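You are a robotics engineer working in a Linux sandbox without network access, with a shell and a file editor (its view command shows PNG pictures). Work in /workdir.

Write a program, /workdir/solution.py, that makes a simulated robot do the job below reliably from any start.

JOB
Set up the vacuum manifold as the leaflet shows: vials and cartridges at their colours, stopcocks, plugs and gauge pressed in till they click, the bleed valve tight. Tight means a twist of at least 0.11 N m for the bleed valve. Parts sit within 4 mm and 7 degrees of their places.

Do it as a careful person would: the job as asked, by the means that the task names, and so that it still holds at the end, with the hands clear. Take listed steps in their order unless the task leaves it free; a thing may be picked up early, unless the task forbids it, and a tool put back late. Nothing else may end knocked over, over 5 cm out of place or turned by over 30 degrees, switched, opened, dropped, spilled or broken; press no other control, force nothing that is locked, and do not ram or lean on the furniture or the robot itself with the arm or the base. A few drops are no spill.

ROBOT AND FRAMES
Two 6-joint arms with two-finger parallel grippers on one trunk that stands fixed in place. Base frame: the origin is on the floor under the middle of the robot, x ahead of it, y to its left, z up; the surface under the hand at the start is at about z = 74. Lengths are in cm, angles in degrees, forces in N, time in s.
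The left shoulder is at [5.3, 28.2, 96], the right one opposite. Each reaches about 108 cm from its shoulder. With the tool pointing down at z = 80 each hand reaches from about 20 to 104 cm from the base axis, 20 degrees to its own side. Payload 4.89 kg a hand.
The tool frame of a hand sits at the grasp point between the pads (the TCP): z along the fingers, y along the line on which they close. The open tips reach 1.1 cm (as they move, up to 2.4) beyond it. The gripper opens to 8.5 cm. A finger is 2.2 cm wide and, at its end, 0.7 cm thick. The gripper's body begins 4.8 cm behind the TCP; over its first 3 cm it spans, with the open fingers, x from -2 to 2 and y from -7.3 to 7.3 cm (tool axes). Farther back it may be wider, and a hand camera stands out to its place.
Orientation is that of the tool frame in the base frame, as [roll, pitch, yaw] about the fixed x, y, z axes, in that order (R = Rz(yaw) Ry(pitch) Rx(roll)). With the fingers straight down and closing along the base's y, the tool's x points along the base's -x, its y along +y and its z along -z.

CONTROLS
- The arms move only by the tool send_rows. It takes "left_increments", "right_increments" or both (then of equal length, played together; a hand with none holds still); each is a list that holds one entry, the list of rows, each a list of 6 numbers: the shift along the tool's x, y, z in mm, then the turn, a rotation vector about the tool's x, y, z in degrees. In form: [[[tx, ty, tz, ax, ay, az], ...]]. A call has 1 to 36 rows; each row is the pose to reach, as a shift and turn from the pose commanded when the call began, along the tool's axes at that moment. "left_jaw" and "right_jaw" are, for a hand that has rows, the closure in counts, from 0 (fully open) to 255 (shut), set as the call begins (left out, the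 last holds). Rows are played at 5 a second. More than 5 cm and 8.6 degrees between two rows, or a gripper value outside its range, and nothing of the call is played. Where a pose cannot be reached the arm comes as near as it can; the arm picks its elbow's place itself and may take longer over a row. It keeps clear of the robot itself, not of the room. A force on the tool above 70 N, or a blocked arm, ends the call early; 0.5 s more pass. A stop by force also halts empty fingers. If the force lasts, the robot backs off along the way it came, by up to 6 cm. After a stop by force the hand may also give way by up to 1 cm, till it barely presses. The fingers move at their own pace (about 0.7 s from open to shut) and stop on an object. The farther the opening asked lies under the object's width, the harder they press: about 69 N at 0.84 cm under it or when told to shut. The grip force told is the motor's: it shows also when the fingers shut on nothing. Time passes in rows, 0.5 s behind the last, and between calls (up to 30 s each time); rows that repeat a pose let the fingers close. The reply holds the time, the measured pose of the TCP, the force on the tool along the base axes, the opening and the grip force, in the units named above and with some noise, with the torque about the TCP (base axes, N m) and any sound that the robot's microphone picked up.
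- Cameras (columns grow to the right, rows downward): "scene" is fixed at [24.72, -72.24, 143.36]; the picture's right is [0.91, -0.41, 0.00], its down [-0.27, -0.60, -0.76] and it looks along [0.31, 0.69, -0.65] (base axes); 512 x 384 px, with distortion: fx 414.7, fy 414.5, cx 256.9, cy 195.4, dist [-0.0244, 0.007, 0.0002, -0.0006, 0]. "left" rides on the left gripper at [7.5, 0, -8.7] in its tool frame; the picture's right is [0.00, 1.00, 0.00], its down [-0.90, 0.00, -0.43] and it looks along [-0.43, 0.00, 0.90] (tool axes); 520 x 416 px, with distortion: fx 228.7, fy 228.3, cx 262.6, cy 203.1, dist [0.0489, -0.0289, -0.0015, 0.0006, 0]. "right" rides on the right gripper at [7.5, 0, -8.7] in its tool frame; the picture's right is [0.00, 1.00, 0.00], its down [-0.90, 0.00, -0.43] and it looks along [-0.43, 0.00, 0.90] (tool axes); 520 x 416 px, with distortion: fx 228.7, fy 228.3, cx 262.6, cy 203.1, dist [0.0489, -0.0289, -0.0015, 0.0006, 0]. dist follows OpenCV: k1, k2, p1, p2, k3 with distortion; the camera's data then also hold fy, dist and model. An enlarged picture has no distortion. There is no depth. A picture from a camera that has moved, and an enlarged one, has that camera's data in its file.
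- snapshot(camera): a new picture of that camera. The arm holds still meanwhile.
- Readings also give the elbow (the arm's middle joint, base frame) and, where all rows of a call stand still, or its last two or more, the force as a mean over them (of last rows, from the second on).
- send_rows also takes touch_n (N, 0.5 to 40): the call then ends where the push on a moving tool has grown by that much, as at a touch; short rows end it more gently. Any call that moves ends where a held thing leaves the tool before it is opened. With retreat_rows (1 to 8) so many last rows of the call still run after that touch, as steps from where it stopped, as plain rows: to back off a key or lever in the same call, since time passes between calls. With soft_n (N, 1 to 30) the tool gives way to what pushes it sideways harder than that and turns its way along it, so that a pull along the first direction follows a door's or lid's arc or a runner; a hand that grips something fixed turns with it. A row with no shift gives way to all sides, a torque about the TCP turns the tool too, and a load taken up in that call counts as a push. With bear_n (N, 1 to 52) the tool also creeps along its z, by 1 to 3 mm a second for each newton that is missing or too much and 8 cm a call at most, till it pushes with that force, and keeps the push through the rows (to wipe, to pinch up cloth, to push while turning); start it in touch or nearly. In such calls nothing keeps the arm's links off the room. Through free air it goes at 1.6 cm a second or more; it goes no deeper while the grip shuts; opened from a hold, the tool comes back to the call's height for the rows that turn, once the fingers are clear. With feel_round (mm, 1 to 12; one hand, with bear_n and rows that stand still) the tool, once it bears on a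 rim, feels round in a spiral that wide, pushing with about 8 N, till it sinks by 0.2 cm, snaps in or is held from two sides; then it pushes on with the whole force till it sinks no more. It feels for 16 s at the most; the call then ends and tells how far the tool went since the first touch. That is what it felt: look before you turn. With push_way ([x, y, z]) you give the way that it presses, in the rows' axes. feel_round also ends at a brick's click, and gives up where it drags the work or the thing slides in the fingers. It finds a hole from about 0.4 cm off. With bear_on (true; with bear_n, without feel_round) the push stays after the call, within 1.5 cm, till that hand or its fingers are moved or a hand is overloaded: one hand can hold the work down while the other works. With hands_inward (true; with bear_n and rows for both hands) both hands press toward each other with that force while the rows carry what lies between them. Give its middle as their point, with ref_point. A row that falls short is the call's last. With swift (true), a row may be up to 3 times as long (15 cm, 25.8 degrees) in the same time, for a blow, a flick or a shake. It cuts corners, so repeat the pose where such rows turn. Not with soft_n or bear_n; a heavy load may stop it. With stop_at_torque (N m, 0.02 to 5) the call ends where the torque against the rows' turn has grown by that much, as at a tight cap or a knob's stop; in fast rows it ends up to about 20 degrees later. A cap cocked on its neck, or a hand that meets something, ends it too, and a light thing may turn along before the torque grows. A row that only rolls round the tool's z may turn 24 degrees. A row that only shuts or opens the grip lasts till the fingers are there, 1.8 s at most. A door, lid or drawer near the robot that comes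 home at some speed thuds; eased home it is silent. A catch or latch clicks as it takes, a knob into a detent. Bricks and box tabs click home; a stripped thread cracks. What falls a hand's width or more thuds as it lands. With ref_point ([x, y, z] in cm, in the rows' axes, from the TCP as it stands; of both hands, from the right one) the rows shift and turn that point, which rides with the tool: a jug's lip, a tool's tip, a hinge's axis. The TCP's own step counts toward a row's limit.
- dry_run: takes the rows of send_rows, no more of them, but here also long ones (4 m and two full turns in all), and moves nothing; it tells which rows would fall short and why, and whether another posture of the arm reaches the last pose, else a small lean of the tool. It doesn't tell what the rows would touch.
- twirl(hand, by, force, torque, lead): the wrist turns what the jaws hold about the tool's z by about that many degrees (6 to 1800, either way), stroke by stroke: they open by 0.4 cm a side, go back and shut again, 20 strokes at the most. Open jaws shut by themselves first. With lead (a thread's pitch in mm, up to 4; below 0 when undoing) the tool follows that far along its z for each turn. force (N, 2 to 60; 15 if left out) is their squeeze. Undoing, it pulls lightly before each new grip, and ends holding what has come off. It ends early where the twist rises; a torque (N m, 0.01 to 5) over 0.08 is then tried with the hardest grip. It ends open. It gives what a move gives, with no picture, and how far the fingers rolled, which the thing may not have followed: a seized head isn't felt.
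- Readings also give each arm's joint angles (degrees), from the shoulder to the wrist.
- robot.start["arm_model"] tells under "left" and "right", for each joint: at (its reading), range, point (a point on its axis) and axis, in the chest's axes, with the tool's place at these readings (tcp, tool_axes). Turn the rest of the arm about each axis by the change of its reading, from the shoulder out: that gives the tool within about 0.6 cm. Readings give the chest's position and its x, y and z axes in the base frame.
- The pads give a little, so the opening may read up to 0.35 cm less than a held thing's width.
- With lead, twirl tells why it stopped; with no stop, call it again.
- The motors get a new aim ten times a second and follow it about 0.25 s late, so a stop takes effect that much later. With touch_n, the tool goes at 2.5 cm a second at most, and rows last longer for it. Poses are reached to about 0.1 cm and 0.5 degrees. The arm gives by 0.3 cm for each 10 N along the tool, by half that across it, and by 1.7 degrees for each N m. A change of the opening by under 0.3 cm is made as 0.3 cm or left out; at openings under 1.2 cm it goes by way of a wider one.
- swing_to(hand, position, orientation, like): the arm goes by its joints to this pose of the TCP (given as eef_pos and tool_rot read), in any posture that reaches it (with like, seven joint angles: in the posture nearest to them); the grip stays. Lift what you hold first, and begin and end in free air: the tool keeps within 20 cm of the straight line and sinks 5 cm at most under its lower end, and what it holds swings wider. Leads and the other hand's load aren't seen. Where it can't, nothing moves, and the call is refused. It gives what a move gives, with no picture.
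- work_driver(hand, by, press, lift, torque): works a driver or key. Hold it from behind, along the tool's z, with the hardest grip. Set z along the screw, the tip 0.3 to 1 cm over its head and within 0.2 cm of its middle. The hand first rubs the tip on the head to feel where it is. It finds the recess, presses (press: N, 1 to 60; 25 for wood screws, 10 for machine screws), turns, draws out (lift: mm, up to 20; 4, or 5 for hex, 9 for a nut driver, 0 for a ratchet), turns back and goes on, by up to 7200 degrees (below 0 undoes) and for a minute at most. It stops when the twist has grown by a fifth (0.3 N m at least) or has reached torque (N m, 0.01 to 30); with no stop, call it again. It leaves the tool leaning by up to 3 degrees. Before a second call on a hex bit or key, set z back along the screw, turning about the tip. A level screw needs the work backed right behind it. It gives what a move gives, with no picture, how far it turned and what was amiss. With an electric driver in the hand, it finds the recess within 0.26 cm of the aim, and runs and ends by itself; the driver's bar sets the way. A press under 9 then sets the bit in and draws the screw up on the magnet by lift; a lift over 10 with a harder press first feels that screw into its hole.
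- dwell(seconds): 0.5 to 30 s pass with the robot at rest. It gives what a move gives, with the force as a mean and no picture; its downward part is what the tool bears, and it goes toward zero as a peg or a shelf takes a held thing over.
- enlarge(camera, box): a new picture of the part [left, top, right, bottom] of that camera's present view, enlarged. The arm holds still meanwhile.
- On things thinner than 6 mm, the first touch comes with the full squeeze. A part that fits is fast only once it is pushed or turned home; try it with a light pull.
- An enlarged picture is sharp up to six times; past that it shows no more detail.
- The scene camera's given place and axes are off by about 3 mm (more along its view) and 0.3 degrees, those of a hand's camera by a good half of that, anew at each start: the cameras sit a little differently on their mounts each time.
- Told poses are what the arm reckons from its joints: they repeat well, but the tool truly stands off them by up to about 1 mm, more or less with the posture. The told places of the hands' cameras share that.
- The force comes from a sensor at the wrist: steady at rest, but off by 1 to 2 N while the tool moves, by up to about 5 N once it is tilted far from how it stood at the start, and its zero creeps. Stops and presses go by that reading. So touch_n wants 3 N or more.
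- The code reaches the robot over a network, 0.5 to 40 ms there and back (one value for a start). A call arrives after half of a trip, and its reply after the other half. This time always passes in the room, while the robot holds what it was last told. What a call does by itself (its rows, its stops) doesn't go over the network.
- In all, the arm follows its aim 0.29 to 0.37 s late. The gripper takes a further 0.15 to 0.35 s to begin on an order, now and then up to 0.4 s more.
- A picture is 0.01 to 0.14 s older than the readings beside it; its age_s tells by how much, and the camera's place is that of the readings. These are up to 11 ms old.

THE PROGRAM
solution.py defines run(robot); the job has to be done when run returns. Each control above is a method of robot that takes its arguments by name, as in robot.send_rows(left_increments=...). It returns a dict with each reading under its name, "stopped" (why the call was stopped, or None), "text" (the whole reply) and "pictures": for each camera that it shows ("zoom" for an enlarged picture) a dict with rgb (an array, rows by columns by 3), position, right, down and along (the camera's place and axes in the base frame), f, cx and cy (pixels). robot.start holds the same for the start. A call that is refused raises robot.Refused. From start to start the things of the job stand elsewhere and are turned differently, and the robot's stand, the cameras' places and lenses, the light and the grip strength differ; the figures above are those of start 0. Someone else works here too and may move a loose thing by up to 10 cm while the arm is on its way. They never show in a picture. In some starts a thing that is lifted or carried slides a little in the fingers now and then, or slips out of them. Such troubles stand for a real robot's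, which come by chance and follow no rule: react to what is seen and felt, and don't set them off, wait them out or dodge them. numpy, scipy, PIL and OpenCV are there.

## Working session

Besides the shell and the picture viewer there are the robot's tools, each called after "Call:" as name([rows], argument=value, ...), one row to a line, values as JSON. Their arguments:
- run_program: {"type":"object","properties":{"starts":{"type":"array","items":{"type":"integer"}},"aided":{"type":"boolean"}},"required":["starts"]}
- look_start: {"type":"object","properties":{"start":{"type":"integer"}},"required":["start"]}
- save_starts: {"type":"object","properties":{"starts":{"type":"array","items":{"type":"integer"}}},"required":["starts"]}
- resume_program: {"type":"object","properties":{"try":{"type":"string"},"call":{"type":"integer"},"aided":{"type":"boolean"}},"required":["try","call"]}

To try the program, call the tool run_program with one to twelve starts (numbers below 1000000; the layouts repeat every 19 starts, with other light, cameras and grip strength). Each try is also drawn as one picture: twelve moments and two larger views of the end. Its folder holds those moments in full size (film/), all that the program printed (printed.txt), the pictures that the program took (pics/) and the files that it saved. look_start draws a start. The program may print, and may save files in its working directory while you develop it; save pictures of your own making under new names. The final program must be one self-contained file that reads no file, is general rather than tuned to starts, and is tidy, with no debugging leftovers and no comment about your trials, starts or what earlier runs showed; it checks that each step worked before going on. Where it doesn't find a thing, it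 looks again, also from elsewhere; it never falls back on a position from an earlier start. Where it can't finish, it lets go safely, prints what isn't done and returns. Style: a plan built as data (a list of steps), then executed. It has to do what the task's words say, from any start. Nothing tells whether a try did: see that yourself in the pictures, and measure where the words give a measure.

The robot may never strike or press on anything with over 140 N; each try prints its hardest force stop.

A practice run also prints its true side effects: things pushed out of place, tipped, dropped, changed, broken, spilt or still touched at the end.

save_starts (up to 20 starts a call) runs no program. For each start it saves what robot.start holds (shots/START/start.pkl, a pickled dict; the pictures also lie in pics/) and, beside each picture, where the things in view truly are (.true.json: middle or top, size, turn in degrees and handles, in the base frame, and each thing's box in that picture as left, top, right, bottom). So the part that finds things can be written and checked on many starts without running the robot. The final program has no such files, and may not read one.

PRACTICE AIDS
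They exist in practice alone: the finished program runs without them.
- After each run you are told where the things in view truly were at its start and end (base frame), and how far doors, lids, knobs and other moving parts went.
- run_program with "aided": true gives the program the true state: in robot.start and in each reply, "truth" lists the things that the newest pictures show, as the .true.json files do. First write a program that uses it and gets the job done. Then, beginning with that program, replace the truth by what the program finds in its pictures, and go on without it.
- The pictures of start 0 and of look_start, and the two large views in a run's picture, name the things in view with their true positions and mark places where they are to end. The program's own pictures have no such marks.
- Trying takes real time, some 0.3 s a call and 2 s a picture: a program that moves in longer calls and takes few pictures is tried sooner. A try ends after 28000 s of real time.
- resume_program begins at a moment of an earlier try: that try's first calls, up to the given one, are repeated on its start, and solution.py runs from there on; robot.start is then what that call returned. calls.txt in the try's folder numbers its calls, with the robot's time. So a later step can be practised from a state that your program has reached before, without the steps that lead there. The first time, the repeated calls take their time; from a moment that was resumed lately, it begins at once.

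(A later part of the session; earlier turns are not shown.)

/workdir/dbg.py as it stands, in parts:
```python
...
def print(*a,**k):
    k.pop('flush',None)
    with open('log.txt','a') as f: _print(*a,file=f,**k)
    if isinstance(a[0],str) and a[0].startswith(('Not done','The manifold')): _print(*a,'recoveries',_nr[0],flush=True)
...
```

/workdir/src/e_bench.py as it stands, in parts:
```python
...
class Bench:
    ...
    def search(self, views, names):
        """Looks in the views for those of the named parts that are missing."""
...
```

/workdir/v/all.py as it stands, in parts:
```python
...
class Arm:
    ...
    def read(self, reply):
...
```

```bash
cd /workdir && cat src/c_*.py; ls runs | tail -8; ls runs/026_start111 | head -30
```

```text
# --------------------------------------------------------------- searching

class Chart:
    """A grid on a level plane under the views, onto which their pictures are laid."""

    def __init__(self, views, cell):
        corners = []
        for view in views:
            rays = np.c_[(np.array([[0, 0], [0, 1], [1, 0], [1, 1]]) * view.size - view.centre) / view.f, np.ones(4)]
            rays = rays @ view.camera.R.T
            corners.append(view.eye + rays * (view.eye[2] - TABLE) / np.maximum(-rays[:, 2:], 0.5))
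        corners = np.vstack(corners)[:, :2]
        self.views, self.cell, self.origin = views, cell, corners.min(0)
        self.size = tuple(int(n) for n in np.ceil(np.ptp(corners, axis=0) / cell))

    def lay(self, view, image, z):
        """The image as it falls on the plane at height z (rows along y), and the part that it covers."""
        plane = np.c_[X * self.cell, Y * self.cell, np.r_[self.origin, z] - view.eye]
        lens = np.array([[view.f, 0, view.centre[0]], [0, view.f, view.centre[1]], [0, 0, 1]])
        warp, flags = lens @ view.camera.R.T @ plane, cv2.INTER_LINEAR | cv2.WARP_INVERSE_MAP
        return (cv2.warpPerspective(image, warp, self.size, flags=flags, borderMode=cv2.BORDER_REPLICATE),
                cv2.warpPerspective(np.ones(image.shape[:2], np.float32), warp, self.size, flags=flags))

    def mean(self, images, z, doubt=0.3):
        laid = [self.lay(view, image, z) for view, image in zip(self.views, images)]
        return sum(image * covered for image, covered in laid) / (sum(covered for _, covered in laid) + doubt)

    def grain(self, z):
        """The direction of edges on the plane, as the cosine and sine of twice their normal's angle."""
        total, count = 0, 0.3
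        for view in self.views:
            smooth = cv2.GaussianBlur(np.log(view.image + 0.05), (0, 0), 0.8)
            image, covered = self.lay(view, smooth, z)
            gx, gy = (cv2.Sobel(image, cv2.CV_32F, *order) / 4 for order in ((1, 0), (0, 1)))
            xx, yy, xy = (gx * gx).mean(2), (gy * gy).mean(2), (gx * gy).mean(2)
            total, count = total + np.stack([xx - yy, 2 * xy]) * covered / (xx + yy + 0.08 ** 2), count + covered
        return total / count

    def peaks(self, scores, apart, floor, most):
        """The best local maxima of a map or a stack of maps: their indices, and their places on the plane."""
        size = int(apart / self.cell) * 2 + 1
        found = np.argwhere((scores == ndimage.maximum_filter(scores, size)) & (scores > floor))
        found = found[np.argsort(-scores[tuple(found.T)])][:most]
        return [(tuple(index), self.origin + index[:-3:-1] * self.cell) for index in found]


def rectangles(chart, face, most):
    """Poses at which a shape's level face, a rectangle, fits the edges in the chart."""
    (x0, x1), (y0, y1) = face.x, face.y
    half = np.array([x1 - x0, y1 - y0]) / 2
    grain = chart.grain(TABLE + face.z)
    radius = int(np.linalg.norm(half) / chart.cell) + 3
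    cells = np.stack(np.meshgrid(*[np.arange(-radius, radius + 1) * chart.cell] * 2), 2)
    yaws = np.arange(-90, 90, 3)
    scores = []
    for yaw in yaws:
        off = np.abs(cells @ turn(Z, yaw)[:2, :2]) - half
        sides = np.exp(-(off / 0.25) ** 2) * (off[..., ::-1] < 0) / np.sqrt(half[::-1])
        template = np.float32((sides[..., 0] - sides[..., 1]) / sides.sum())
        aligned = np.float32(grain[0] * np.cos(np.radians(2 * yaw)) + grain[1] * np.sin(np.radians(2 * yaw)))
        scores.append(cv2.filter2D(aligned, -1, template, borderType=cv2.BORDER_CONSTANT))
    scores = np.array(scores)
    best, yaw_at = scores.max(0), yaws[scores.argmax(0)]
    if face.paint in HUES:
        paint = chart.mean([view.map(face.paint) for view in chart.views], TABLE + face.z)
        best = best * cv2.GaussianBlur(paint, (0, 0), half.min() / chart.cell)
    middle = np.array([x0 + x1, y0 + y1, 0]) / 2
    poses = []
    for index, place in chart.peaks(best, 1.0, 0.02, most):
        for flip in (0, 180) if abs(middle[1]) > 1 else (0,):
            R = turn(Z, yaw_at[index] + flip)
            poses.append(Pose(R, np.r_[place, TABLE] - R @ middle))
    return poses


def overlap(a, b):
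    """Whether two things would have to reach into each other."""
    if np.linalg.norm(a.middle - b.middle) > a.shape.reach + b.shape.reach:
        return False
    small, large = sorted((a, b), key=lambda thing: thing.shape.reach)
    return large.distance(small.pose(small.shape.core)).min() < 0.02


def choose(candidates, wanted, others, least, weight=0.6):
    """The best candidates that leave each other room, as many of each name as wanted."""
    chosen = []
    for thing in sorted(candidates, key=lambda c: -c.match * c.score):
        if (thing.match > least and thing.score > weight * min(thing.shape.reach, 5)
                and sum(c.name == thing.name for c in chosen) < wanted[thing.name]
                and not any(overlap(thing, other) for other in [*chosen, *others])):
            chosen.append(thing)
    return chosen


def find_large(names, views, others=()):
    """Finds those of the named things that stand level on the table."""
    chart = Chart(views, 0.2)
    candidates = []
    for name in names:
        for pose in rectangles(chart, SHAPES[name].face, 4):
            thing = Thing(name, pose)
            if not any(overlap(thing, other) for other in others):
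                candidates.append(fit(thing, views, others, LEVEL))
    return choose(candidates, dict.fromkeys(names, 1), others, 0.35)


def find_leaflet(tank, views):
    """The leaflet leans back behind the tank; it is found by its foot."""
    chart = Chart(views, 0.2)
    behind = lambda place: tank.pose.local(place)[0] > 12
    candidates = []
    for pose in rectangles(chart, SHAPES["leaflet"].face, 12):
        if behind(pose.p) and angle(pose.R[:, 0], tank.pose.R[:, 0]) < 45:
            thing = Thing("leaflet", pose @ Pose(turn(Y, LEAFLET_LEAN)))
            shifts = grid((1.0, 0.25), (4.0, 0.25), (0, 1)) @ pose.R.T
            thing = thing.at(thing.pose.moved(shifts[slide(thing, views, shifts, gap=0.3).argmax()]))
            candidates.append(fit(thing, views, (), (1, 1, 0.2, 0.3, 0.3, 5), (0.8, 0.5, 0.3, 0.2, 0.1), frame=pose.R))
    return choose(candidates, {"leaflet": 1}, (), 0.3)


MARKS = {"stopcock": ((0.9, 0, 3.0), 0.4), "plug": ((0, 0, 2.2), 0.4), "valve": ((0, 0, 2.4), 0.4),
         "gauge": ((0, 0, 3.5), 1.4), "vial": ((0, 0, 5.5), 0.6), "cartridge": ((0, 0, 4.9), 0.6),
         "lid": ((0, 0, 3.2), 0.4), "carrier": ((0, 0, 6.6), 0.8)}
LARGE = ("lid", "carrier")


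def paint_of(name):
    return {"stopcock": "orange", "valve": "red", "plug": "dark", "gauge": "detail", "lid": "blue", "carrier": "blue"}.get(name, name.split()[0])


def spots(view, paint, known):
    """The places in a view that stand out by a paint, or by edges that no known thing has: strength and direction."""
    cm = view.scale(np.r_[view.eye[:2], TABLE])
    light = view.map("light")
    if paint == "detail":
        covered = np.zeros(light.shape, np.uint8)
        for thing in known:
            cv2.fillConvexPoly(covered, cv2.convexHull(np.int32(view.project(thing.pose(thing.shape.hull)))), 1)
        gx, gy = (cv2.Sobel(light, cv2.CV_32F, *order) / 4 for order in ((1, 0), (0, 1)))
        weight = (1 - cv2.dilate(covered, np.ones((int(0.8 * cm) | 1,) * 2))) / (gx * gx + gy * gy + 0.2 ** 2)
        xx, yy, xy = (cv2.GaussianBlur(np.float32(a * b * weight), (0, 0), 1.4 * cm, borderType=cv2.BORDER_CONSTANT)
                      for a, b in ((gx, gx), (gy, gy), (gx, gy)))
        image = 4 * (xx + yy - np.hypot(xx - yy, 2 * xy))
    elif paint == "dark":
        bar = np.ones((1, int(3.8 * cm) | 1), np.uint8)
        around = np.minimum(*(cv2.morphologyEx(light, cv2.MORPH_CLOSE, kernel) for kernel in (bar, bar.T)))
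        image = ramp(np.minimum(around, np.percentile(light, 60)) - light, 0.6, 2.0) * (1 - view.map("colour"))
        image = cv2.GaussianBlur(np.float32(image), (0, 0), 0.5 * cm) ** 2
    else:
        image = cv2.GaussianBlur(view.map(paint), (0, 0), 0.4 * cm)
    peaks = np.argwhere((image == ndimage.maximum_filter(image, int(1.5 * cm) | 1)) & (image > 0.1))
    return [(image[row, column], view.camera.R @ unit(np.r_[([column, row] - view.centre) / view.f, 1]))
            for row, column in peaks if view.shows(np.array([column, row]), 0.5 * cm)]


def attitudes(kind, tilts):
    """Rotations in which a part may rest, with its axis tilted so far from the vertical."""
    if kind in LARGE:
        return [turn(Z, yaw) @ turn(X, dip) @ turn(Y, tilt) for yaw in range(0, 360, 6) for dip in (-10, 0, 10) for tilt in tilts]
    result = []
    for tilt in tilts:
        upright = tilt in (0, 180)
        rolls = (0,) if kind != "stopcock" else range(0, 360, 30) if upright else (-70, 70, 180)
        result += [turn(Z, yaw) @ turn(Y, tilt) @ turn(Z, roll)
                   for yaw in ((0,) if upright else range(0, 360, 15)) for roll in rolls]
    return result


def can_rest(thing, others):
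    """Whether a thing is neither afloat nor sunk into the table or the others; an upright one may stand in a port."""
    doubt, height = max(0.4, 0.08 * thing.shape.reach), thing.bottom - TABLE
    gap = min((other.distance(thing.pose(thing.shape.hull)).min() for other in others), default=np.inf)
    return height > -doubt and min(height - 0.4, gap) < doubt and (gap > -doubt or thing.axis[2] > 0.9)


def best_of(name, poses, shifts, views, others):
    """The part, fitted from those of the poses that suit the views best."""
    thing = Thing(name, poses[0])
    views = sorted((v for v in views if v.shows(v.project(thing.middle), 10)),
                   key=lambda v: np.linalg.norm(v.eye - thing.middle))[:5]
    others = [o for o in others if o.distance(thing.middle[None])[0] < 8 + thing.shape.reach]
    gap, most, reaches = (0.4, 12, (1.0, 0.7, 0.5)) if name in LARGE else (0.14, 3, ())
    ranked = []
    for pose in poses:
        scores = slide(thing.at(pose), views, shifts, others, gap)
        ranked.append((scores.max(), pose.moved(shifts[scores.argmax()])))
    ranked.sort(key=lambda pair: -pair[0])
    fitted = [fit(thing.at(pose), views, others, UPRIGHT if abs(pose.R[2, 2]) > 0.99 and name not in LARGE else FREE,
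                  (*reaches, 0.3, 0.2, 0.12, 0.08)) for _, pose in ranked[:most]]
    return [t for t in fitted if can_rest(t, others)]


def on_ray(name, eye, ray, floor, stances, views, others):
    """Candidates for a part over the floor whose marked piece lies on the ray from eye."""
    kind = name.split()[-1]
    mark, wide = MARKS[kind]
    poses = []
    for tilts, lift in stances:
        for R in attitudes(kind, tilts):
            height = floor + lift + (R @ mark)[2] - (SHAPES[name].hull @ R[2]).min()
            poses.append(Pose(R, eye + ray * (height - eye[2]) / ray[2] - R @ mark))
    shifts = grid((wide, 0.2), (wide, 0.2), (0.5, 0.5)) @ np.array([X, Y, ray / ray[2]])
    return best_of(name, poses, shifts, views, others)


def floor_on(eye, ray, things):
    """The height at which a ray ends on the lid or on the table; None if one of the things is in the way."""
    floor = TABLE
    for lid in things:
        top = lid.pose(Z * LID_TOP)[2]
        if lid.name == "lid" and lid.distance((eye + ray * (top - eye[2]) / ray[2])[None])[0] < 0.2:
            floor = top
    end = (eye + ray * (floor + 0.4 - eye[2]) / ray[2])[None]
    return None if any(thing.hides(end, eye, 0.3)[0] for thing in things) else floor


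def standing(name, foot, rise, views, others):
    """Candidates for a part that stands in a hole, with its tip at the foot or up to so much above it."""
    poses = [Pose(R, foot + Z * rise / 2) for R in attitudes(name.split()[-1], (0,))]
    return best_of(name, poses, grid((0.15, 0.15), (0.15, 0.15), (rise / 2, 0.2)), views, others)


def rack_of(name):
    return name.split()[-1].replace("valve", "gauge") + " rack"


def rack_floor(name):
    """How high above the table the tip of a part is that stands in its rack."""
    return {"valve": 1.0, "gauge": 0.8, "vial": 0.5}.get(name.split()[-1], 0.75)


def find_tucked(name, views, others):
    """Finds a part that lies along a rack, half under its top, where its marked piece may be hidden."""
    candidates, shifts = [], grid((0.2, 0.2), (2.2, 0.2), (0, 1))
    turns = [turn(Y, 19) @ turn(X, tilt) for tilt in (90, -90)]
    for rack, side, y in itertools.product([o for o in others if o.kind == "rack"], (0, 180), (-6, -2, 2, 6)):
        if abs(y) < rack.shape.high[1] - 1:
            poses = [rack.pose @ Pose(turn(Z, side)) @ Pose(R, (x, y, 1.05) - R @ (Z * SHAPES[name].middle))
                     for R in turns for x in (-1.9, -2.3, -2.7)]
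            candidates += best_of(name, poses, shifts @ rack.pose.R.T, views, others)
    return choose(candidates, {name: 1}, others, 0.62, 2.0)


def crossings(views, paint, wide, others):
    """Points off the known things in which several views show a paint, the best borne out first."""
    rays = [[(strength, ray) for strength, ray in spots(view, paint, ())] for view in views]
    heights, found = np.arange(TABLE + 0.3, TABLE + 22, 0.15), []
    for view, own in zip(views, rays):
        for _, ray in own:
            line = view.eye + np.outer((heights - view.eye[2]) / ray[2], ray)
            votes = sum(np.max([min(strength, 0.5) * np.exp(-(np.linalg.norm(np.cross(line - other.eye, way), axis=1) / wide) ** 2)
                                for strength, way in theirs], axis=0) for other, theirs in zip(views, rays) if theirs)
            found.append((votes.max(), line[votes.argmax()]))
    points = []
    for votes, point in sorted(found, key=lambda pair: -pair[0]):
        if (votes > 0.6 and all(np.linalg.norm(point - other) > 2 for other in points)
                and all(thing.distance(point[None])[0] > 0.15 for thing in others)):
            points.append(point)
    return points


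def find_fallen(name, views, others):
    """Finds a part that has come to rest in any attitude, on the table or on top of something."""
    kind, candidates = name.split()[-1], []
    mark, wide = MARKS[kind]
    tilts = range(0, 140, 15) if name in LARGE else (0, 15, 30, 55, 72, 90, 108, 125, 155, 180)
    for point in crossings(views, paint_of(name), wide, others)[:4]:
        poses = [Pose(R, point - R @ mark) for R in attitudes(kind, tilts)]
        poses = [pose for pose in poses if pose(SHAPES[name].hull)[:, 2].min() > TABLE - 1.5]
        if poses:
            candidates += best_of(name, poses, grid((wide, wide / 3), (wide, wide / 3), (0.4, 0.4)), views, others)
        if choose(candidates, {name: 1}, others, 0.62, 2.0):
            break
    return candidates


USUAL = (((0, 90, 180), 0.4),)
UNUSUAL = (((30, 55, 72, 108, 125, 155), 0.4), ((0, 72, 90, 108), 1.8), ((90,), 3.2))


def find_small(wanted, views, others, holes=()):
    """Finds small parts: in their racks, in the other holes given, or however they rest; wanted says how many of each."""
    holes = [*holes, *[(name, rack.pose([*hole.at, 0.45]), 0.4) for name in wanted for rack in others
                       if rack.name == rack_of(name) for hole in rack.shape.holes]]
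    candidates = [thing for name, foot, rise in holes if name in wanted for thing in standing(name, foot, rise, views, others)]
    found = choose(candidates, wanted, others, 0.4, 1.0)

    def missing():
        return {name: count - sum(t.name == name for t in found) for name, count in wanted.items()}

    def promise(strength, eye, ray):
        place = eye + ray * (TABLE + 2 - eye[2]) / ray[2]
        return strength / (8 + max(min(other.distance(place[None])[0] for other in others), 2))

    solid = [o for o in others if o.kind != "rack"]
    for paint in dict.fromkeys(paint_of(name) for name in wanted):
        rays = sorted(((strength, view.eye, ray) for view in views for strength, ray in spots(view, paint, [*others, *found])),
                      key=lambda spot: -promise(*spot))
        for stances, patience in ((USUAL, 12), (UNUSUAL, 4)):
            for _, eye, ray in rays:
                names = [name for name, count in missing().items() if count and paint_of(name) == paint]
                if names and patience and (floor := floor_on(eye, ray, solid + found)):
                    new = [t for name in names for t in on_ray(name, eye, ray, floor, stances, views, [*others, *found])]
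                    sure = choose(new, missing(), [*others, *found], 0.62, 2.0)[:1]
                    found, candidates, patience = found + sure, candidates + new, patience - (not sure)
    if missing().get("stopcock"):
        found += find_tucked("stopcock", views, [*others, *found])
    for name in [name for name, count in missing().items() if count]:
        candidates += find_fallen(name, views, [*others, *found])
    return found + choose(candidates, missing(), [*others, *found], 0.42)
025_start111
025_start112
026_start111
026_start120
026_start121
026_start122
026_start123
026_start124
calls.txt
film
film.png
log.txt
n001.png
n002.png
n003.png
n004.png
n005.png
n006.png
n007.png
n008.png
n009.png
n010.png
n011.png
n012.png
n013.png
n014.png
n015.png
n016.png
n017.png
n018.png
n019.png
n020.png
n021.png
n022.png
n023.png
n024.png
n025.png
n026.png
```

```bash
cd /workdir && grep -nE "^  > |RECOVER|^  [a-z]|^Step|grip|table|last" runs/026_start111/log.txt | tail -50; cat t_fail.py; ls runs/026_start111 | grep -v "^n[0-9]"
```

```text
169: [40] last stopcock m0.93 tip shift [-0.03  0.03 -0.01] turn [ 0.  -0.  -0.1] err [ 0.01 -0.06  0.01] tilt 90/90 yaw 53/-37
171:    table -0.22 tcp [ 44.42 -43.08  76.53] L [ 0.7 -1.6  1.6] gap 3.20/0
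172:    grip tcp [ 44.42 -43.09  76.66] L [ 0.6 -1.4  0.9] gap 1.93/60
183: [44] last stopcock m0.65 tip shift [ 0.    0.02 -0.  ] turn [-0.  0.  0.] err [0.03 0.04 0.07] tilt 0/0 yaw 166/167
184:    grip tcp [55.16 -8.9  90.24] L [-1.7  1.3  1.4] gap 1.27/60
188:Step: stopcock at green
190:  > right stopcock [ 55.39 -37.86  74.65] tilt 92 -> REST [ 69.   -12.65  74.64] c1.9 slant 92 handtilt 0>2 ex2
191: [46] last stopcock m0.89 tip shift [0.02 0.01 0.  ] turn [-0.1 -0.   0.2] err [-0.02 -0.05  0.05] tilt 92/92 yaw 137/42
192:    grip tcp [ 56.98 -37.39  76.92] L [-1.3  1.   2.5] gap 2.85/60
198:  > right stopcock [ 69.3  -14.96  74.59] tilt 91 -> SEAT c1.5 slant 54 handtilt 37>54 ex1
199: [48] last stopcock m0.87 tip shift [-0.03  0.01 -0.01] turn [-0.1  0.1  0.2] err [-0.01 -0.04  0.02] tilt 91/90 yaw 1/-90
201:    table -0.23 tcp [ 69.39 -17.11  76.55] L [ 0.8 -0.8 -0.4] gap 3.15/0
202:    grip tcp [ 69.39 -17.14  76.66] L [ 1.  -0.7 -1.6] gap 1.93/60
213: [52] last stopcock m0.85 tip shift [-0.03  0.02 -0.01] turn [ 0.   0.  -0.1] err [ 0.02  0.01 -0.  ] tilt 0/1 yaw -14/-14
214:    grip tcp [55.26 -5.74 90.27] L [ 1.  -0.3 -1.3] gap 1.27/60
218:Step: stopcock at yellow
220:  > right stopcock [ 46.23 -24.42  74.65] tilt 90 -> REST [42.   -6.65 74.64] c1.5 slant 90 handtilt 0>0 ex1
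221: [54] last stopcock m0.94 tip shift [-0.01 -0.01 -0.  ] turn [ 0.  0. -0.] err [ 0.04 -0.02  0.05] tilt 90/90 yaw 104/14
223:    table -0.23 tcp [ 46.77 -24.26  76.37] L [ 0.7 -0.1 -1.1] gap 3.05/0
224:    grip tcp [ 46.76 -24.26  76.47] L [ 0.9  0.  -0.6] gap 1.93/60
230:  > right stopcock [42.22 -8.97 74.63] tilt 90 -> SEAT c0.9 slant 42 handtilt 48>42 ex1
231: [56] last stopcock m0.84 tip shift [0.04 0.   0.02] turn [ 0.1  0.1 -0.2] err [ 0.02 -0.08 -0.  ] tilt 90/90 yaw -0/-90
233:    table -0.23 tcp [ 42.27 -11.64  76.37] L [ 0.5 -1.6 -1.5] gap 3.25/0
234:    grip tcp [ 42.23 -11.63  76.47] L [ 0.6 -1.6 -1.5] gap 1.93/60
245: [60] last stopcock m0.65 tip shift [-0.02  0.05 -0.  ] turn [-0.1 -0.1  0. ] err [-0.01 -0.01  0.01] tilt 0/1 yaw -44/-44
246:    grip tcp [55.28  0.53 90.11] L [ 0.6 -0.1 -0.9] gap 1.27/60
250:Step: stopcock at red
252:  > right stopcock [ 49.09 -18.25  74.59] tilt 90 -> REST [ 42.   -15.65  74.65] c3.2 slant 90 handtilt 25>10 ex1
253: [62] last stopcock m0.81 tip shift [-0.03  0.01 -0.02] turn [ 0.1  0.  -0.3] err [ 0.   -0.04  0.01] tilt 90/90 yaw 180/90
254:    table -0.43 tcp [ 48.16 -18.25  76.23] L [ 1.1 -0.2  1.9] gap 5.85/0
255:    grip tcp [ 48.15 -18.27  76.44] L [ 0.6 -0.1  1.5] gap 4.67/58
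261:  > right stopcock [ 42.5  -18.01  74.63] tilt 91 -> SEAT c1.2 slant 54 handtilt 37>54 ex1
262: [64] last stopcock m0.92 tip shift [-0.   -0.03  0.01] turn [-0.   0.1  0.1] err [ 0.03 -0.    0.03] tilt 90/90 yaw 0/-90
264:    table -0.19 tcp [ 42.55 -20.14  76.54] L [ 0.1 -0.8 -1. ] gap 3.15/0
265:    grip tcp [ 42.55 -20.15  76.64] L [ 0.8 -0.4 -1. ] gap 1.93/60
267:  the stopcock slipped out of the fingers
268:!! RECOVER 2
269:  > right stopcock [48.9  -8.4  74.61] tilt 90 -> REST [42.   -6.65 74.64] c3.4 slant 94 handtilt 15>15 ex1
270: [65] last stopcock m0.93 tip shift [-0.01 -0.   -0.01] turn [-0.  0.  0.] err [0.   0.01 0.01] tilt 90/90 yaw -33/-123
271:    grip tcp [ 46.44 -10.03  77.52] L [-1.8  1.4 11.8] gap 0.00/50
272:  the fingers missed the stopcock
273:!! RECOVER 3
275:  there is no way to take the stopcock
276:!! RECOVER 4
277:  there is no way to take the stopcock
278:!! RECOVER 5
279:  there is no way to take the stopcock
280:!! RECOVER 6
281:  there is no way to take the stopcock
282:!! RECOVER 7
from t_fuzz import *
import pickle
def bench_fail(f):
    d=pickle.load(open(f,'rb')); A=[Thing(a,Pose(r,p)) for a,r,p in d['things']]
    b=Bench(R); b.loose=[t for t,l in zip(A,d['loose']) if l]; b.fixed=[t for t,l in zip(A,d['loose']) if not l]
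    from nt import notes
    A+=[Thing(a,Pose(r,p)) for a,r,p in notes(os.path.dirname(f))[0]['things']]
    b.area=cv2.convexHull(np.float32(np.vstack([t.pose(t.shape.hull)[:,:2] for t in A])))
    step=[s for s in build_plan(dict(zip(COLOURS[::-1],SLOTS))) if s.label==d['step']][0]
    return b,step
if __name__=='__main__':
  for f in sys.argv[1:]:
    b,step=bench_fail(f); P=[t for t in b.loose if t.name==step.part]
    print(f,step.label,[(p.middle,round(angle(p.axis,Z))) for p in P])
    if P: print('   ',' | '.join(chain(b,step,P[0])),P[0].middle,flush=True)
calls.txt
film
film.png
log.txt
notes.pkl
pics
printed.txt
solution.py
```

View /workdir/runs/026_start111/film.png

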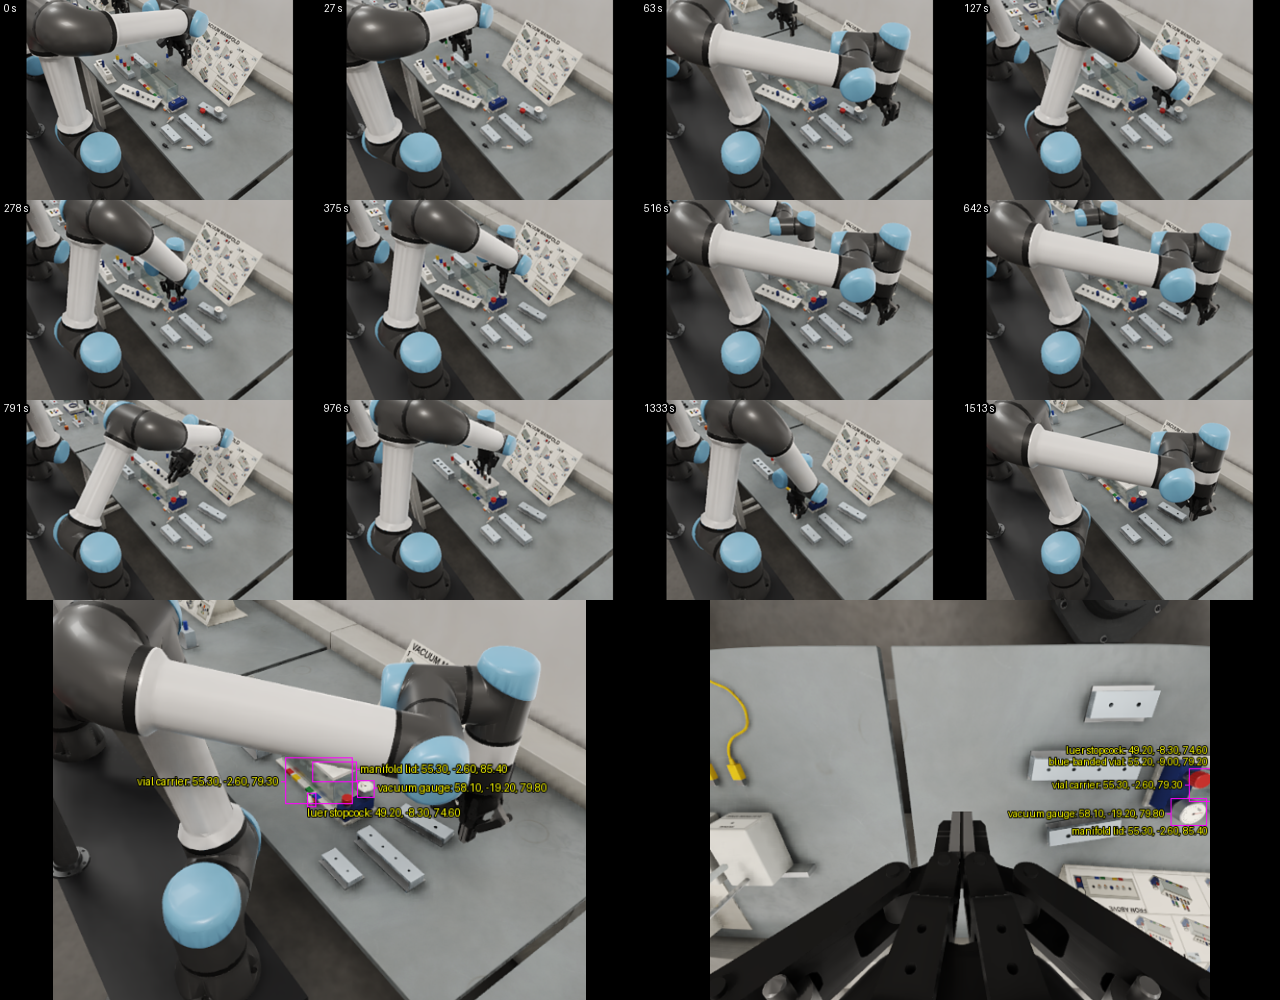

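```bash
cd /workdir && for s in 123 124; do echo == $s; grep -E "^  > |RECOVER|^  [a-z]|^Step|DROP|FAILED" runs/026_start$s/log.txt | cut -c1-130 | head -48; done
```

```text
== 123
Step: lid
  > right lid [43.27 -7.84 76.2 ] tilt 0 -> SEAT c0.0 slant 0 handtilt 0>0 ex1
Step: right plug
  > right plug [ 33.89 -29.    74.72] tilt 89 -> SEAT c1.0 slant 90 handtilt 1>90 ex1
  DROP plug [ 43.55 -15.7   86.29]
  the plug slipped out of the fingers
!! RECOVER 1
  > right plug [ 35.97 -35.41  74.7 ] tilt 89 -> REST [ 43.13 -16.87  74.69] c1.5 slant 89 handtilt 0>1 ex1
  > right plug [ 41.79 -17.98  74.78] tilt 90 -> SEAT c1.0 slant 90 handtilt 0>90 ex1
  the plug slipped out of the fingers
!! RECOVER 2
  > right plug [ 43.9  -14.86  74.73] tilt 91 -> REST [ 43.13 -13.87  74.69] c1.7 slant 110 handtilt 19>20 ex1
  > right plug [ 41.9  -15.05  74.78] tilt 90 -> SEAT c0.9 slant 90 handtilt 0>90 ex1
Step: left plug
  > right stopcock [ 47.38 -29.56  74.64] tilt 93 -> REST [ 43.66 -16.34  74.64] c1.9 slant 110 handtilt 17>20 ex1
  DROP stopcock [ 42.99 -19.16  80.45]
  the stopcock slipped out of the fingers
!! RECOVER 3
  no plug is found
!! RECOVER 4
  > right plug [101.87 -68.78  75.51] tilt 84 -> SEAT c0.5 slant 42 handtilt 42>42 ex1
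  the plug is no longer where it was
!! RECOVER 5
  > right plug [101.87 -68.78  75.51] tilt 84 -> SEAT c0.8 slant 30 handtilt 54>29 ex1
  the plug is no longer where it was
!! RECOVER 6
  FAILED left plug
Step: stopcock at blue
  > right stopcock [ 51.46 -38.21  77.24] tilt 0 -> SEAT c0.2 slant 0 handtilt 0>0 ex1
Step: stopcock at green
  > right stopcock [ 49.   -33.5   75.11] tilt 104 -> REST [ 64.66 -49.34  74.64] c1.2 slant 110 handtilt 6>20 ex2
  DROP stopcock [ 61.09 -47.9   80.94]
  the stopcock slipped out of the fingers
!! RECOVER 7
  > right stopcock [ 42.65 -45.82  74.57] tilt 89 -> REST [ 64.66 -49.34  74.64] c1.0 slant 130 handtilt 41>40 ex1
  > right stopcock [ 63.05 -51.28  74.59] tilt 91 -> SEAT c1.4 slant 42 handtilt 49>42 ex1
  the stopcock slipped out of the fingers
!! RECOVER 8
  > right stopcock [ 60.   -36.01  74.59] tilt 91 -> SEAT c1.8 slant 54 handtilt 37>54 ex1
  the stopcock slipped out of the fingers
!! RECOVER 9
  > right stopcock [ 57.92 -47.58  74.61] tilt 90 -> REST [ 65.35 -51.    74.64] c1.3 slant 130 handtilt 40>40 ex1
  > right stopcock [ 62.95 -50.73  74.59] tilt 90 -> SEAT c0.9 slant 42 handtilt 48>42 ex1
Step: stopcock at yellow
  > right stopcock [ 50.97 -25.04  74.67] tilt 90 -> REST [ 64.66 -49.34  74.64] c1.3 slant 90 handtilt 0>0 ex1
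  > right stopcock [ 63.18 -51.31  74.61] tilt 91 -> SEAT c1.0 slant 54 handtilt 37>54 ex1
  the stopcock slipped out of the fingers
!! RECOVER 10
== 124
Step: lid
  > right lid [42.14 -5.95 76.2 ] tilt 0 -> SEAT c0.0 slant 0 handtilt 0>0 ex1
Step: right plug
  > right plug [ 35.3  -39.65  74.75] tilt 91 -> SEAT c0.6 slant 42 handtilt 49>41 ex1
  DROP plug [ 42.03 -38.87  80.18]
  the plug slipped out of the fingers
!! RECOVER 1
  > right plug [ 41.94 -38.7   74.76] tilt 89 -> REST [ 43.13 -16.87  74.69] c1.4 slant 89 handtilt 0>1 ex1
  > right plug [ 41.88 -17.99  74.82] tilt 89 -> SEAT c1.0 slant 90 handtilt 1>90 ex1
Step: left plug
  > right plug [102.51 -68.96  75.08] tilt 96 -> SEAT c0.9 slant 42 handtilt 54>41 ex1
  the plug is no longer where it was
!! RECOVER 2
  > right plug [102.51 -68.96  75.08] tilt 96 -> SEAT c1.0 slant 54 handtilt 42>55 ex1
  the plug is no longer where it was
!! RECOVER 3
  > right plug [102.51 -68.96  75.08] tilt 96 -> SEAT c1.5 slant 42 handtilt 54>42 ex1
  the plug is no longer where it was
!! RECOVER 4
  > right plug [102.51 -68.96  75.08] tilt 96 -> REST [ 82.13 -49.87  74.69] c1.5 slant 71 handtilt 25>19 ex1
  the plug is no longer where it was
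!! RECOVER 5
  > right plug [102.51 -68.96  75.08] tilt 96 -> REST [ 82.13 -49.87  74.69] c1.6 slant 66 handtilt 30>24 ex1
  the plug is no longer where it was
!! RECOVER 6
  > right plug [102.51 -68.96  75.08] tilt 96 -> SEAT c1.6 slant 54 handtilt 42>54 ex1
  the plug is no longer where it was
!! RECOVER 7
  FAILED left plug
Step: stopcock at blue
  > right stopcock [ 51.52 -38.22  77.31] tilt 0 -> SEAT c0.2 slant 0 handtilt 0>0 ex1
  DROP stopcock [ 54.72 -29.72  92.82]
  the stopcock slipped out of the fingers
!! RECOVER 8
  > right stopcock [ 58.85 -46.36  74.57] tilt 90 -> SEAT c2.0 slant 66 handtilt 24>66 ex1
Step: stopcock at green
  > right stopcock [ 53.93 -23.87  74.6 ] tilt 90 -> REST [ 64.66 -49.34  74.64] c2.1 slant 90 handtilt 0>0 ex1
  the stopcock slipped out of the fingers
!! RECOVER 9
  > right stopcock [ 55.02 -36.35  74.87] tilt 93 -> REST [ 65.35 -51.    74.65] c2.0 slant 93 handtilt 15>3 ex2
  DROP stopcock [ 62.88 -50.46  80.46]
  the stopcock slipped out of the fingers
!! RECOVER 10
  > right stopcock [ 64.17 -54.32  74.63] tilt 91 -> SEAT c1.0 slant 42 handtilt 49>42 ex1
Step: stopcock at yellow
  > right stopcock [ 42.93 -15.45  74.63] tilt 90 -> REST [ 42.   -12.65  74.64] c1.2 slant 110 handtilt 20>20 ex1
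  DROP stopcock [ 42.46 -14.87  80.33]
  the stopcock slipped out of the fingers
```

```bash
cd /workdir && cat t_fuzz.py; cat nt.py; cat t_plan.py | head -40
```

```text
from t_why import *
def desc(p):
    t=p.part.pose@p.grasp.pose; g=p.goal.pose@p.grasp.pose
    return '%s %s(%.0f)%s c%.1f sl%.0f %.0f>%.0f ex%d'%(p.arm.side[0],p.part.kind,angle(p.part.axis,Z),'' if p.goal.final else ' REST(%.0f)'%angle(p.goal.pose.R[:,2],Z),p.cost,angle(p.grasp.pose.R[:,2],-Z),angle(t.R[:,2],-Z),angle(g.R[:,2],-Z),len(p.exit))
def chain(b,step,part):
    out=[]; b.detours=[]
    for k in range(6):
        t1=time.process_time()
        try: p=plan_move(b,step,[part])
        except Trouble as e: return out+['!!! %.0fs'%(time.process_time()-t1)]
        out.append(desc(p)+' %.0fs'%(time.process_time()-t1)); p.part.pose=p.goal.pose; b.detours.append(p.goal.pose)
        if p.goal.final: return out
    return out+['!!!loop']
def case(seed):
    rng=np.random.default_rng(seed); s=seed%19; b=bench_of(s)
    steps=list({s_.label:s_ for s_ in build_plan(dict(zip(COLOURS[::-1],SLOTS)))}.values())
    k=rng.choice([i for i,x in enumerate(steps) if x.part not in LARGE])
    for step in steps[:k]:
        parts=[t for t in b.loose if t.name==step.part]
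        if not parts: return
        parts[0].pose=b.named(step.base)[0].pose@Pose(turn(Z,180*(step.part=='stopcock')),step.seat); b.settle(parts[0],step.label)
    step=steps[k]; parts=[t for t in b.loose if t.name==step.part]
    if not parts: return
    part=parts[0]; seat=seat_goals(b,step)[0].pose.p; home=part.middle
    head=rng.random()<(.35 if part.kind in('valve','gauge') else .08)
    for _ in range(500):
        at=home+(seat-home)*rng.uniform(0,.7)+rng.normal(0,3,3)
        R=turn(Z,rng.uniform(0,360))@turn(Y,180 if head else 90)@turn(Z,rng.choice([-70,70]) if part.kind=='stopcock' else 0)
        pose=Pose(R,at-R@part.shape.middle); pose=pose.moved(Z*(TABLE-pose(part.shape.hull)[:,2].min()))
        H=pose(part.shape.hull)
        if clearance(H,b.things(part),.2)>.03 and not any(t.name=='tank' and abs(t.pose.local(at)[0])<5 and abs(t.pose.local(at)[1])<13 for t in b.fixed): break
    part.pose=pose; return b,step,part
if __name__=='__main__':
  for seed in map(int,sys.argv[1:]):
    c=case(seed)
    if not c: continue
    b,step,part=c; m=part.middle; room=clearance(part.pose(part.shape.hull),b.things(part),5)
    print(seed,step.label,m,'room %.1f'%room,' | '.join(chain(b,step,part)),flush=True)
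import pickle
def notes(d):
    out=[]
    with open(d+'/notes.pkl','rb') as f:
        while True:
            try: out.append(pickle.load(f))
            except EOFError: return out
from dev import *
import pickle
class R: start=pickle.load(open('shots/0/start.pkl','rb'))
def desc(p):
    t=p.part.pose@p.grasp.pose; g=p.goal.pose@p.grasp.pose
    return '%s %s(%.0f)%s c%.1f sl%.0f %.0f>%.0f ex%d'%(p.arm.side[0],p.part.name,angle(p.part.axis,Z),'' if p.goal.final else ' REST(%.0f)'%angle(p.goal.pose.R[:,2],Z),p.cost,angle(p.grasp.pose.R[:,2],-Z),angle(t.R[:,2],-Z),angle(g.R[:,2],-Z),len(p.exit))
for s in map(int,sys.argv[1:]):
    A=[Thing(n,Pose(r,p)) for n,r,p in pickle.load(open(f'v/all{s}.pkl','rb'))]
    b=Bench(R); b.loose=[t for t in A if t.name in PARTS]; b.fixed=[t for t in A if t.name not in PARTS]
    for t in A:   # rest on table
        low=t.pose(t.shape.hull)[:,2].min()
        if low<74.2 and t.name!='leaflet': t.pose=t.pose.moved(Z*(74-low))
    b.area=cv2.convexHull(np.float32(np.vstack([t.pose(t.shape.hull)[:,:2] for t in A]))); out=[]; t0=time.time()
    for step in {s_.label:s_ for s_ in build_plan(dict(zip(COLOURS[::-1],SLOTS)))}.values():
        for k in range(4):
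            parts=[t for t in b.loose if t.name==step.part]; t1=time.time()
            if not parts: out.append(step.part+' missing'); break
            try: p=plan_move(b,step,parts)
            except Trouble as e: out.append('!!!'+str(e)); break
            if not p.goal.final or p.cost>1.3 or s==0 or time.time()-t1>8 or p.arm.sign*p.part.middle[1]<-10: out.append(desc(p)+' %.0fs'%(time.time()-t1))
            if os.environ.get("V"): print(step.label,desc(p),p.part.middle,"%.0fs"%(time.time()-t1),flush=True)
            p.part.pose=p.goal.pose; b.detours=[] if p.goal.final else [*b.detours,p.goal.pose]
            if p.goal.final:
                if p.part.name in LARGE: p.part.pose=Pose(b.fixed[0].pose.R,p.goal.pose.p)
                b.settle(p.part,step.label); break
        if not b.named(step.base): break
        if out and (out[-1].startswith('!!!') or out[-1].endswith('missing')):
            b.fixed.append(Thing(step.part,b.named(step.base)[0].pose@Pose(turn(Z,180),step.seat))); b.loose=[t for t in b.loose if t not in parts[:1]]; out[-1]+='.'; out.append('')
    print(s,'%.0fs'%(time.time()-t0),' | '.join(out),flush=True)
```

```bash
cd /workdir && cat > sl.py <<'E'
import re,glob,collections,sys
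rows=[]
for d in sorted(glob.glob('runs/0*_start*')):
    try: L=open(d+'/log.txt').read().split('\n')
    except: continue
    if int(d[5:8])<int(sys.argv[1]): continue
    cur=None; cs=[]
    for l in L:
        m=re.match(r'  > (\w+) (.*?) \[(.*?)\] tilt (\d+) -> (SEAT|REST).* slant (\d+) handtilt (\d+)>(\d+)',l)
        if m: cur=dict(kind=m[2].split()[-1],lying=45<int(m[4])<135,final=m[5]=='SEAT',slant=int(m[6]),slip=False,drop=False,grip=False,slid=False); cs.append(cur)
        elif cur and 'DROP' in l: cur['drop']=True
        elif cur and l.strip().startswith('grip'): cur['grip']=True
        elif cur and 'slipped out' in l and not cur['drop']: cur['slip']=True
        elif cur and ' hold ' in l:
            v=re.search(r'tip shift \[(.*?)\]',l); s=sum(float(x)**2 for x in v[1].split())**.5
            if s>0.3: cur['slid']=True
    cs=[c for c in cs if c['grip'] and not c['drop']]
    if cs: print(d[5:],len(cs),''.join(('%s%s%s '%(c['kind'][:2],'L' if c['lying'] else '', '!' if c['slip'] else '~')) for c in cs if c['slip'] or c['slid']))
    rows+=cs
T=collections.defaultdict(lambda:[0,0,0])
for c in rows:
    k=(c['kind'],c['lying'],c['final']); T[k][0]+=1; T[k][1]+=c['slip']; T[k][2]+=c['slid']
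for k in sorted(T): print(k,T[k])
E
python3 sl.py 15
```

```text
016_start13 25 vi! 
016_start2 18 stL! 
016_start4 23 
016_start6 1 
017_start1 1 va! 
017_start17 15 
017_start21 22 ca! ca~ 
017_start25 1 
018_start25 22 
018_start5 24 
018_start7 21 
018_start8 21 
018_start9 22 
019_start11 5 vaL! gaL~ 
019_start16 6 
020_start10 5 li! 
020_start11 13 gaL~ ca! 
020_start15 10 ca! 
020_start18 8 gaL~ 
021_start10 1 
021_start18 1 
021_start29 2 ca! 
021_start37 1 
021_start8 2 
022_start20 18 
022_start48 20 
022_start49 19 
022_start53 19 vi! viL! 
022_start54 7 
022_start55 21 
022_start56 21 
023_start20 20 
023_start53 25 li! stL! 
023_start54 22 stL~ 
025_start100 26 plL! stL! 
025_start106 7 va! vi! 
025_start107 24 gaL~ ca~ 
025_start108 23 
025_start109 21 gaL~ 
025_start110 24 stL! 
025_start111 8 
025_start112 22 
026_start111 18 stL! 
026_start120 10 viL! viL~ viL~ 
026_start121 11 vi~ vi~ 
026_start122 7 
026_start123 18 plL! stL! stL! stL! 
026_start124 15 stL! stL! 
('carrier', False, True) [49, 4, 0]
('carrier', True, False) [1, 0, 0]
('cartridge', False, True) [84, 0, 2]
('cartridge', True, False) [3, 0, 0]
('cartridge', True, True) [9, 0, 0]
('gauge', False, False) [8, 0, 0]
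('gauge', False, True) [24, 0, 0]
('gauge', True, True) [12, 0, 5]
('lid', False, True) [38, 2, 0]
('plug', False, True) [10, 0, 0]
('plug', True, False) [24, 1, 0]
('plug', True, True) [48, 1, 0]
('stopcock', False, True) [19, 0, 0]
('stopcock', True, False) [66, 3, 1]
('stopcock', True, True) [93, 7, 0]
('valve', False, False) [3, 0, 0]
('valve', False, True) [30, 2, 0]
('valve', True, False) [3, 0, 0]
('valve', True, True) [9, 1, 0]
('vial', False, False) [2, 0, 0]
('vial', False, True) [125, 3, 2]
('vial', True, False) [36, 2, 2]
```

```bash
cd /workdir && cat t_why.py | head -30; cat t_fuzzc.py; cat dev.py; cat t_a25.py | head -20; grep -n "102\.\|101\.8" runs/026_start124/log.txt | head -5; tail -5 runs/026_start111/calls.txt; grep -n "plug" runs/026_start124/log.txt | head -5
```

```text
from dev import *
import pickle
class R: start=pickle.load(open('shots/0/start.pkl','rb'))
def bench_of(s):
    A=[Thing(n,Pose(r,p)) for n,r,p in pickle.load(open(f'v/all{s}.pkl','rb'))]
    b=Bench(R); b.loose=[t for t in A if t.name in PARTS]; b.fixed=[t for t in A if t.name not in PARTS]
    for t in A:
        low=t.pose(t.shape.hull)[:,2].min()
        if low<74.2 and t.name!='leaflet': t.pose=t.pose.moved(Z*(74-low))
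    b.area=cv2.convexHull(np.float32(np.vstack([t.pose(t.shape.hull)[:,:2] for t in A]))); return b
def draw(b,c,half=7,k=16):
    im=np.full((2*half*k,2*half*k,3),255,np.uint8)
    for t in sorted(b.things(),key=lambda t:-t.shape.reach):
        P=t.pose(t.shape.skin(.15 if t.shape.reach<5 else .4)); P=P[np.argsort(P[:,2])]
        for p in P:
            u,v=int((c[1]-p[1]+half)*k),int((c[0]-p[0]+half)*k)
            h=min(1,(p[2]-74)/3.2)
            col=(int(200-150*h),)*3 if t.shape.reach>5 else (0,int(200-150*h),255) if t.kind=='stopcock' else (255,int(200-150*h),0)
            cv2.circle(im,(u,v),2 if t.shape.reach<5 else 4,col,-1)
    return im
if __name__=='__main__':
  ims=[]
  for s in map(int,sys.argv[1:]):
    b=bench_of(s); tank=b.fixed[0]
    b.loose=[t for t in b.loose if t.kind in('plug','stopcock','cartridge','gauge','valve')]
    for part in b.loose:
        if abs(part.axis[2])>.97: continue
        arm=b.arms_for(part.middle)[0]; things=[t for t in b.things(part) if t.kind not in('gauge','valve') or part.kind in('gauge','valve')]
        o=feasible(arm,part,grasps(part,SLANTS),things); t0=time.time(); o=o if len(o)>5 else o+feasible(arm,part,pinches(part),things,0); print(s,part.kind,len(o),'%.1f %.0fs w%.1f'%(o[0].cost,time.time()-t0,o[0].width) if o else '',end=' | ') if time.time()-t0>.1 else 0; ok=[g for g in o if way_out(arm,part,g,things)] if len(o)<12 else o
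        if not ok:
from t_fuzz import *
for seed in map(int,sys.argv[1:]):
    rng=np.random.default_rng(seed); b=bench_of(seed%19); step=build_plan(dict(zip(COLOURS[::-1],SLOTS)))[2]
    part=[t for t in b.loose if t.name=='carrier'][0]; home=part.pose
    for _ in range(500):
        Rr=turn(Z,rng.normal(0,15))@home.R@turn(Y,rng.choice([-108,108])); at=home.p+rng.normal(0,4,3)+[0,-3,0]
        pose=Pose(Rr,at-Rr@part.shape.middle); pose=pose.moved(Z*(TABLE-part.at(pose).bottom))
        if clearance(pose(part.shape.hull),b.things(part),.2)>.03 and at[0]>35: break
    part.pose=pose; b.area=cv2.convexHull(np.float32(np.vstack([b.area.reshape(-1,2),pose(part.shape.hull)[:,:2]])))
    t0=time.time()
    try: p=plan_move(b,step,[part]); r=desc(p)+' %s'%p.goal.pose.p
    except Trouble: r='!!!'
    print(seed,part.middle,part.axis,r,'%.0fs'%(time.time()-t0),flush=True)
import glob, json, sys, time, os
_src=''.join(open(f).read() for f in sorted(glob.glob('/workdir/src/[a-z]_*.py')))
exec(compile(_src,'/workdir/v/all.py','exec')); open('/workdir/v/all.py','w').write(_src)
from dv import load
np.set_printoptions(precision=2,suppress=True,linewidth=200)
def told(d): return Pose(np.c_[d['right'],d['down'],d['along']],d['position'])
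def ortho_R(P):
    u,_,v=np.linalg.svd(P.R); return Pose(u@v,P.p)
def overlay(view,things,s=2,others=False,gamma=1.0):
    im=cv2.resize(view.raw[:,:,::-1],None,fx=s,fy=s,interpolation=cv2.INTER_CUBIC); im=(255*(im/255.)**gamma).astype(np.uint8)
    for t in things:
        _,at,n,pa,_=view.outline(t,[o for o in things if o is not t] if others else ())
        for a in at: cv2.circle(im,tuple(np.round(((a+.5)*s-.5)*16).astype(int)),10,(255,0,255),-1,cv2.LINE_AA,4)
    return im
def crop(view,things,centre,half,size=300,gamma=1.0):
    c=view.project(centre); h=half*view.scale(centre); s=size/(2*h)
    M=np.array([[s,0,size/2-s*c[0]],[0,s,size/2-s*c[1]]])
    im=cv2.warpAffine(view.raw[:,:,::-1],M,(size,size),flags=cv2.INTER_CUBIC); im=(255*(im/255.)**gamma).astype(np.uint8)
    for t in things:
        _,at,n,pa,_=view.outline(t,[o for o in things if o is not t])
        for a in at: cv2.circle(im,tuple(np.round((M@np.r_[a,1])*16).astype(int)),12,(255,0,255),-1,cv2.LINE_AA,4)
    return im
def sheet(ims,cols,out='/workdir/v/a.png'):
    h=max(i.shape[0] for i in ims); w=max(i.shape[1] for i in ims); M=np.zeros((-(-len(ims)//cols)*h,cols*w,3),np.uint8)
    for k,i in enumerate(ims): M[(k//cols)*h:(k//cols)*h+i.shape[0],(k%cols)*w:(k%cols)*w+i.shape[1]]=i
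    cv2.imwrite(out,M)
def truth(s):
    T={}
    for c in ['scene','right','left']:
        for t in json.load(open(f'/workdir/shots/{s}/pics/000_{c}.true.json'))['things']: T[(t['name'],tuple(t['centre']))]=t
    return list(T.values())
from t_why import *
from nt import notes
import pickle
def bench_run(d,k=-1,start=0):
    n=notes(d)[k]; A=[Thing(a,Pose(r,p)) for a,r,p in n['things']]
    b=Bench(R); b.loose=[t for t in A if t.name in PARTS]; b.fixed=[t for t in A if t.name not in PARTS]
    b.area=cv2.convexHull(np.float32(np.vstack([t.pose(t.shape.hull)[:,:2] for t in A]))); return b
if __name__=='__main__':
    b=bench_run('runs/017_start25'); part=[t for t in b.loose if t.name=='gauge'][0]
    print(part.pose.p,part.pose(part.shape.hull)[:,2].min())
    arm=b.arms['right']; things=b.things(part)
    G=list(grasps(part,SLANTS)); print(len(G))
    o=feasible(arm,part,G,things); print(len(o),[(round(angle(g.pose.R[:,2],-Z)),round(g.cost,1)) for g in o][::5])
    print(clear_spots(b,arm,part))
    step=build_plan(dict(zip(COLOURS[::-1],SLOTS)))[1]
    for spot in clear_spots(b,arm,part):
        for yaw in (135,180,90,-135,45,-90,0,-45):
            goals=lying_goals(part,spot,yaw*arm.sign); laid=part.at(goals[0].pose)
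            s=straight_move(b,arm,laid,step,things); r=move_to_rack(b,arm,laid,things); p=plan_pick(arm,part,o,goals,things)
            print(spot,yaw,s and round(s.cost,1),r and round(r.cost,1),p and round(p.cost,1),flush=True)
73:  > right plug [102.51 -68.96  75.08] tilt 96 -> SEAT c0.9 slant 42 handtilt 54>41 ex1
77:  > right plug [102.51 -68.96  75.08] tilt 96 -> SEAT c1.0 slant 54 handtilt 42>55 ex1
81:  > right plug [102.51 -68.96  75.08] tilt 96 -> SEAT c1.5 slant 42 handtilt 54>42 ex1
86:  > right plug [102.51 -68.96  75.08] tilt 96 -> REST [ 82.13 -49.87  74.69] c1.5 slant 71 handtilt 25>19 ex1
91:  > right plug [102.51 -68.96  75.08] tilt 96 -> REST [ 82.13 -49.87  74.69] c1.6 slant 66 handtilt 30>24 ex1
694 1498.6 s send_rows
695 1498.6 s enlarge
696 1506.2 s send_rows
697 1511.7 s send_rows
698 1513.0 s send_rows
8:   plug rack [ 41.31 -32.04  74.94] tilt 0 m0.92
21:   plug [ 42.43 -40.71  74.69] tilt 90 m0.79
22:   plug [ 35.27 -39.71  74.82] tilt 93 m0.85
38:Step: right plug
40:  > right plug [ 35.3  -39.65  74.75] tilt 91 -> SEAT c0.6 slant 42 handtilt 49>41 ex1
```

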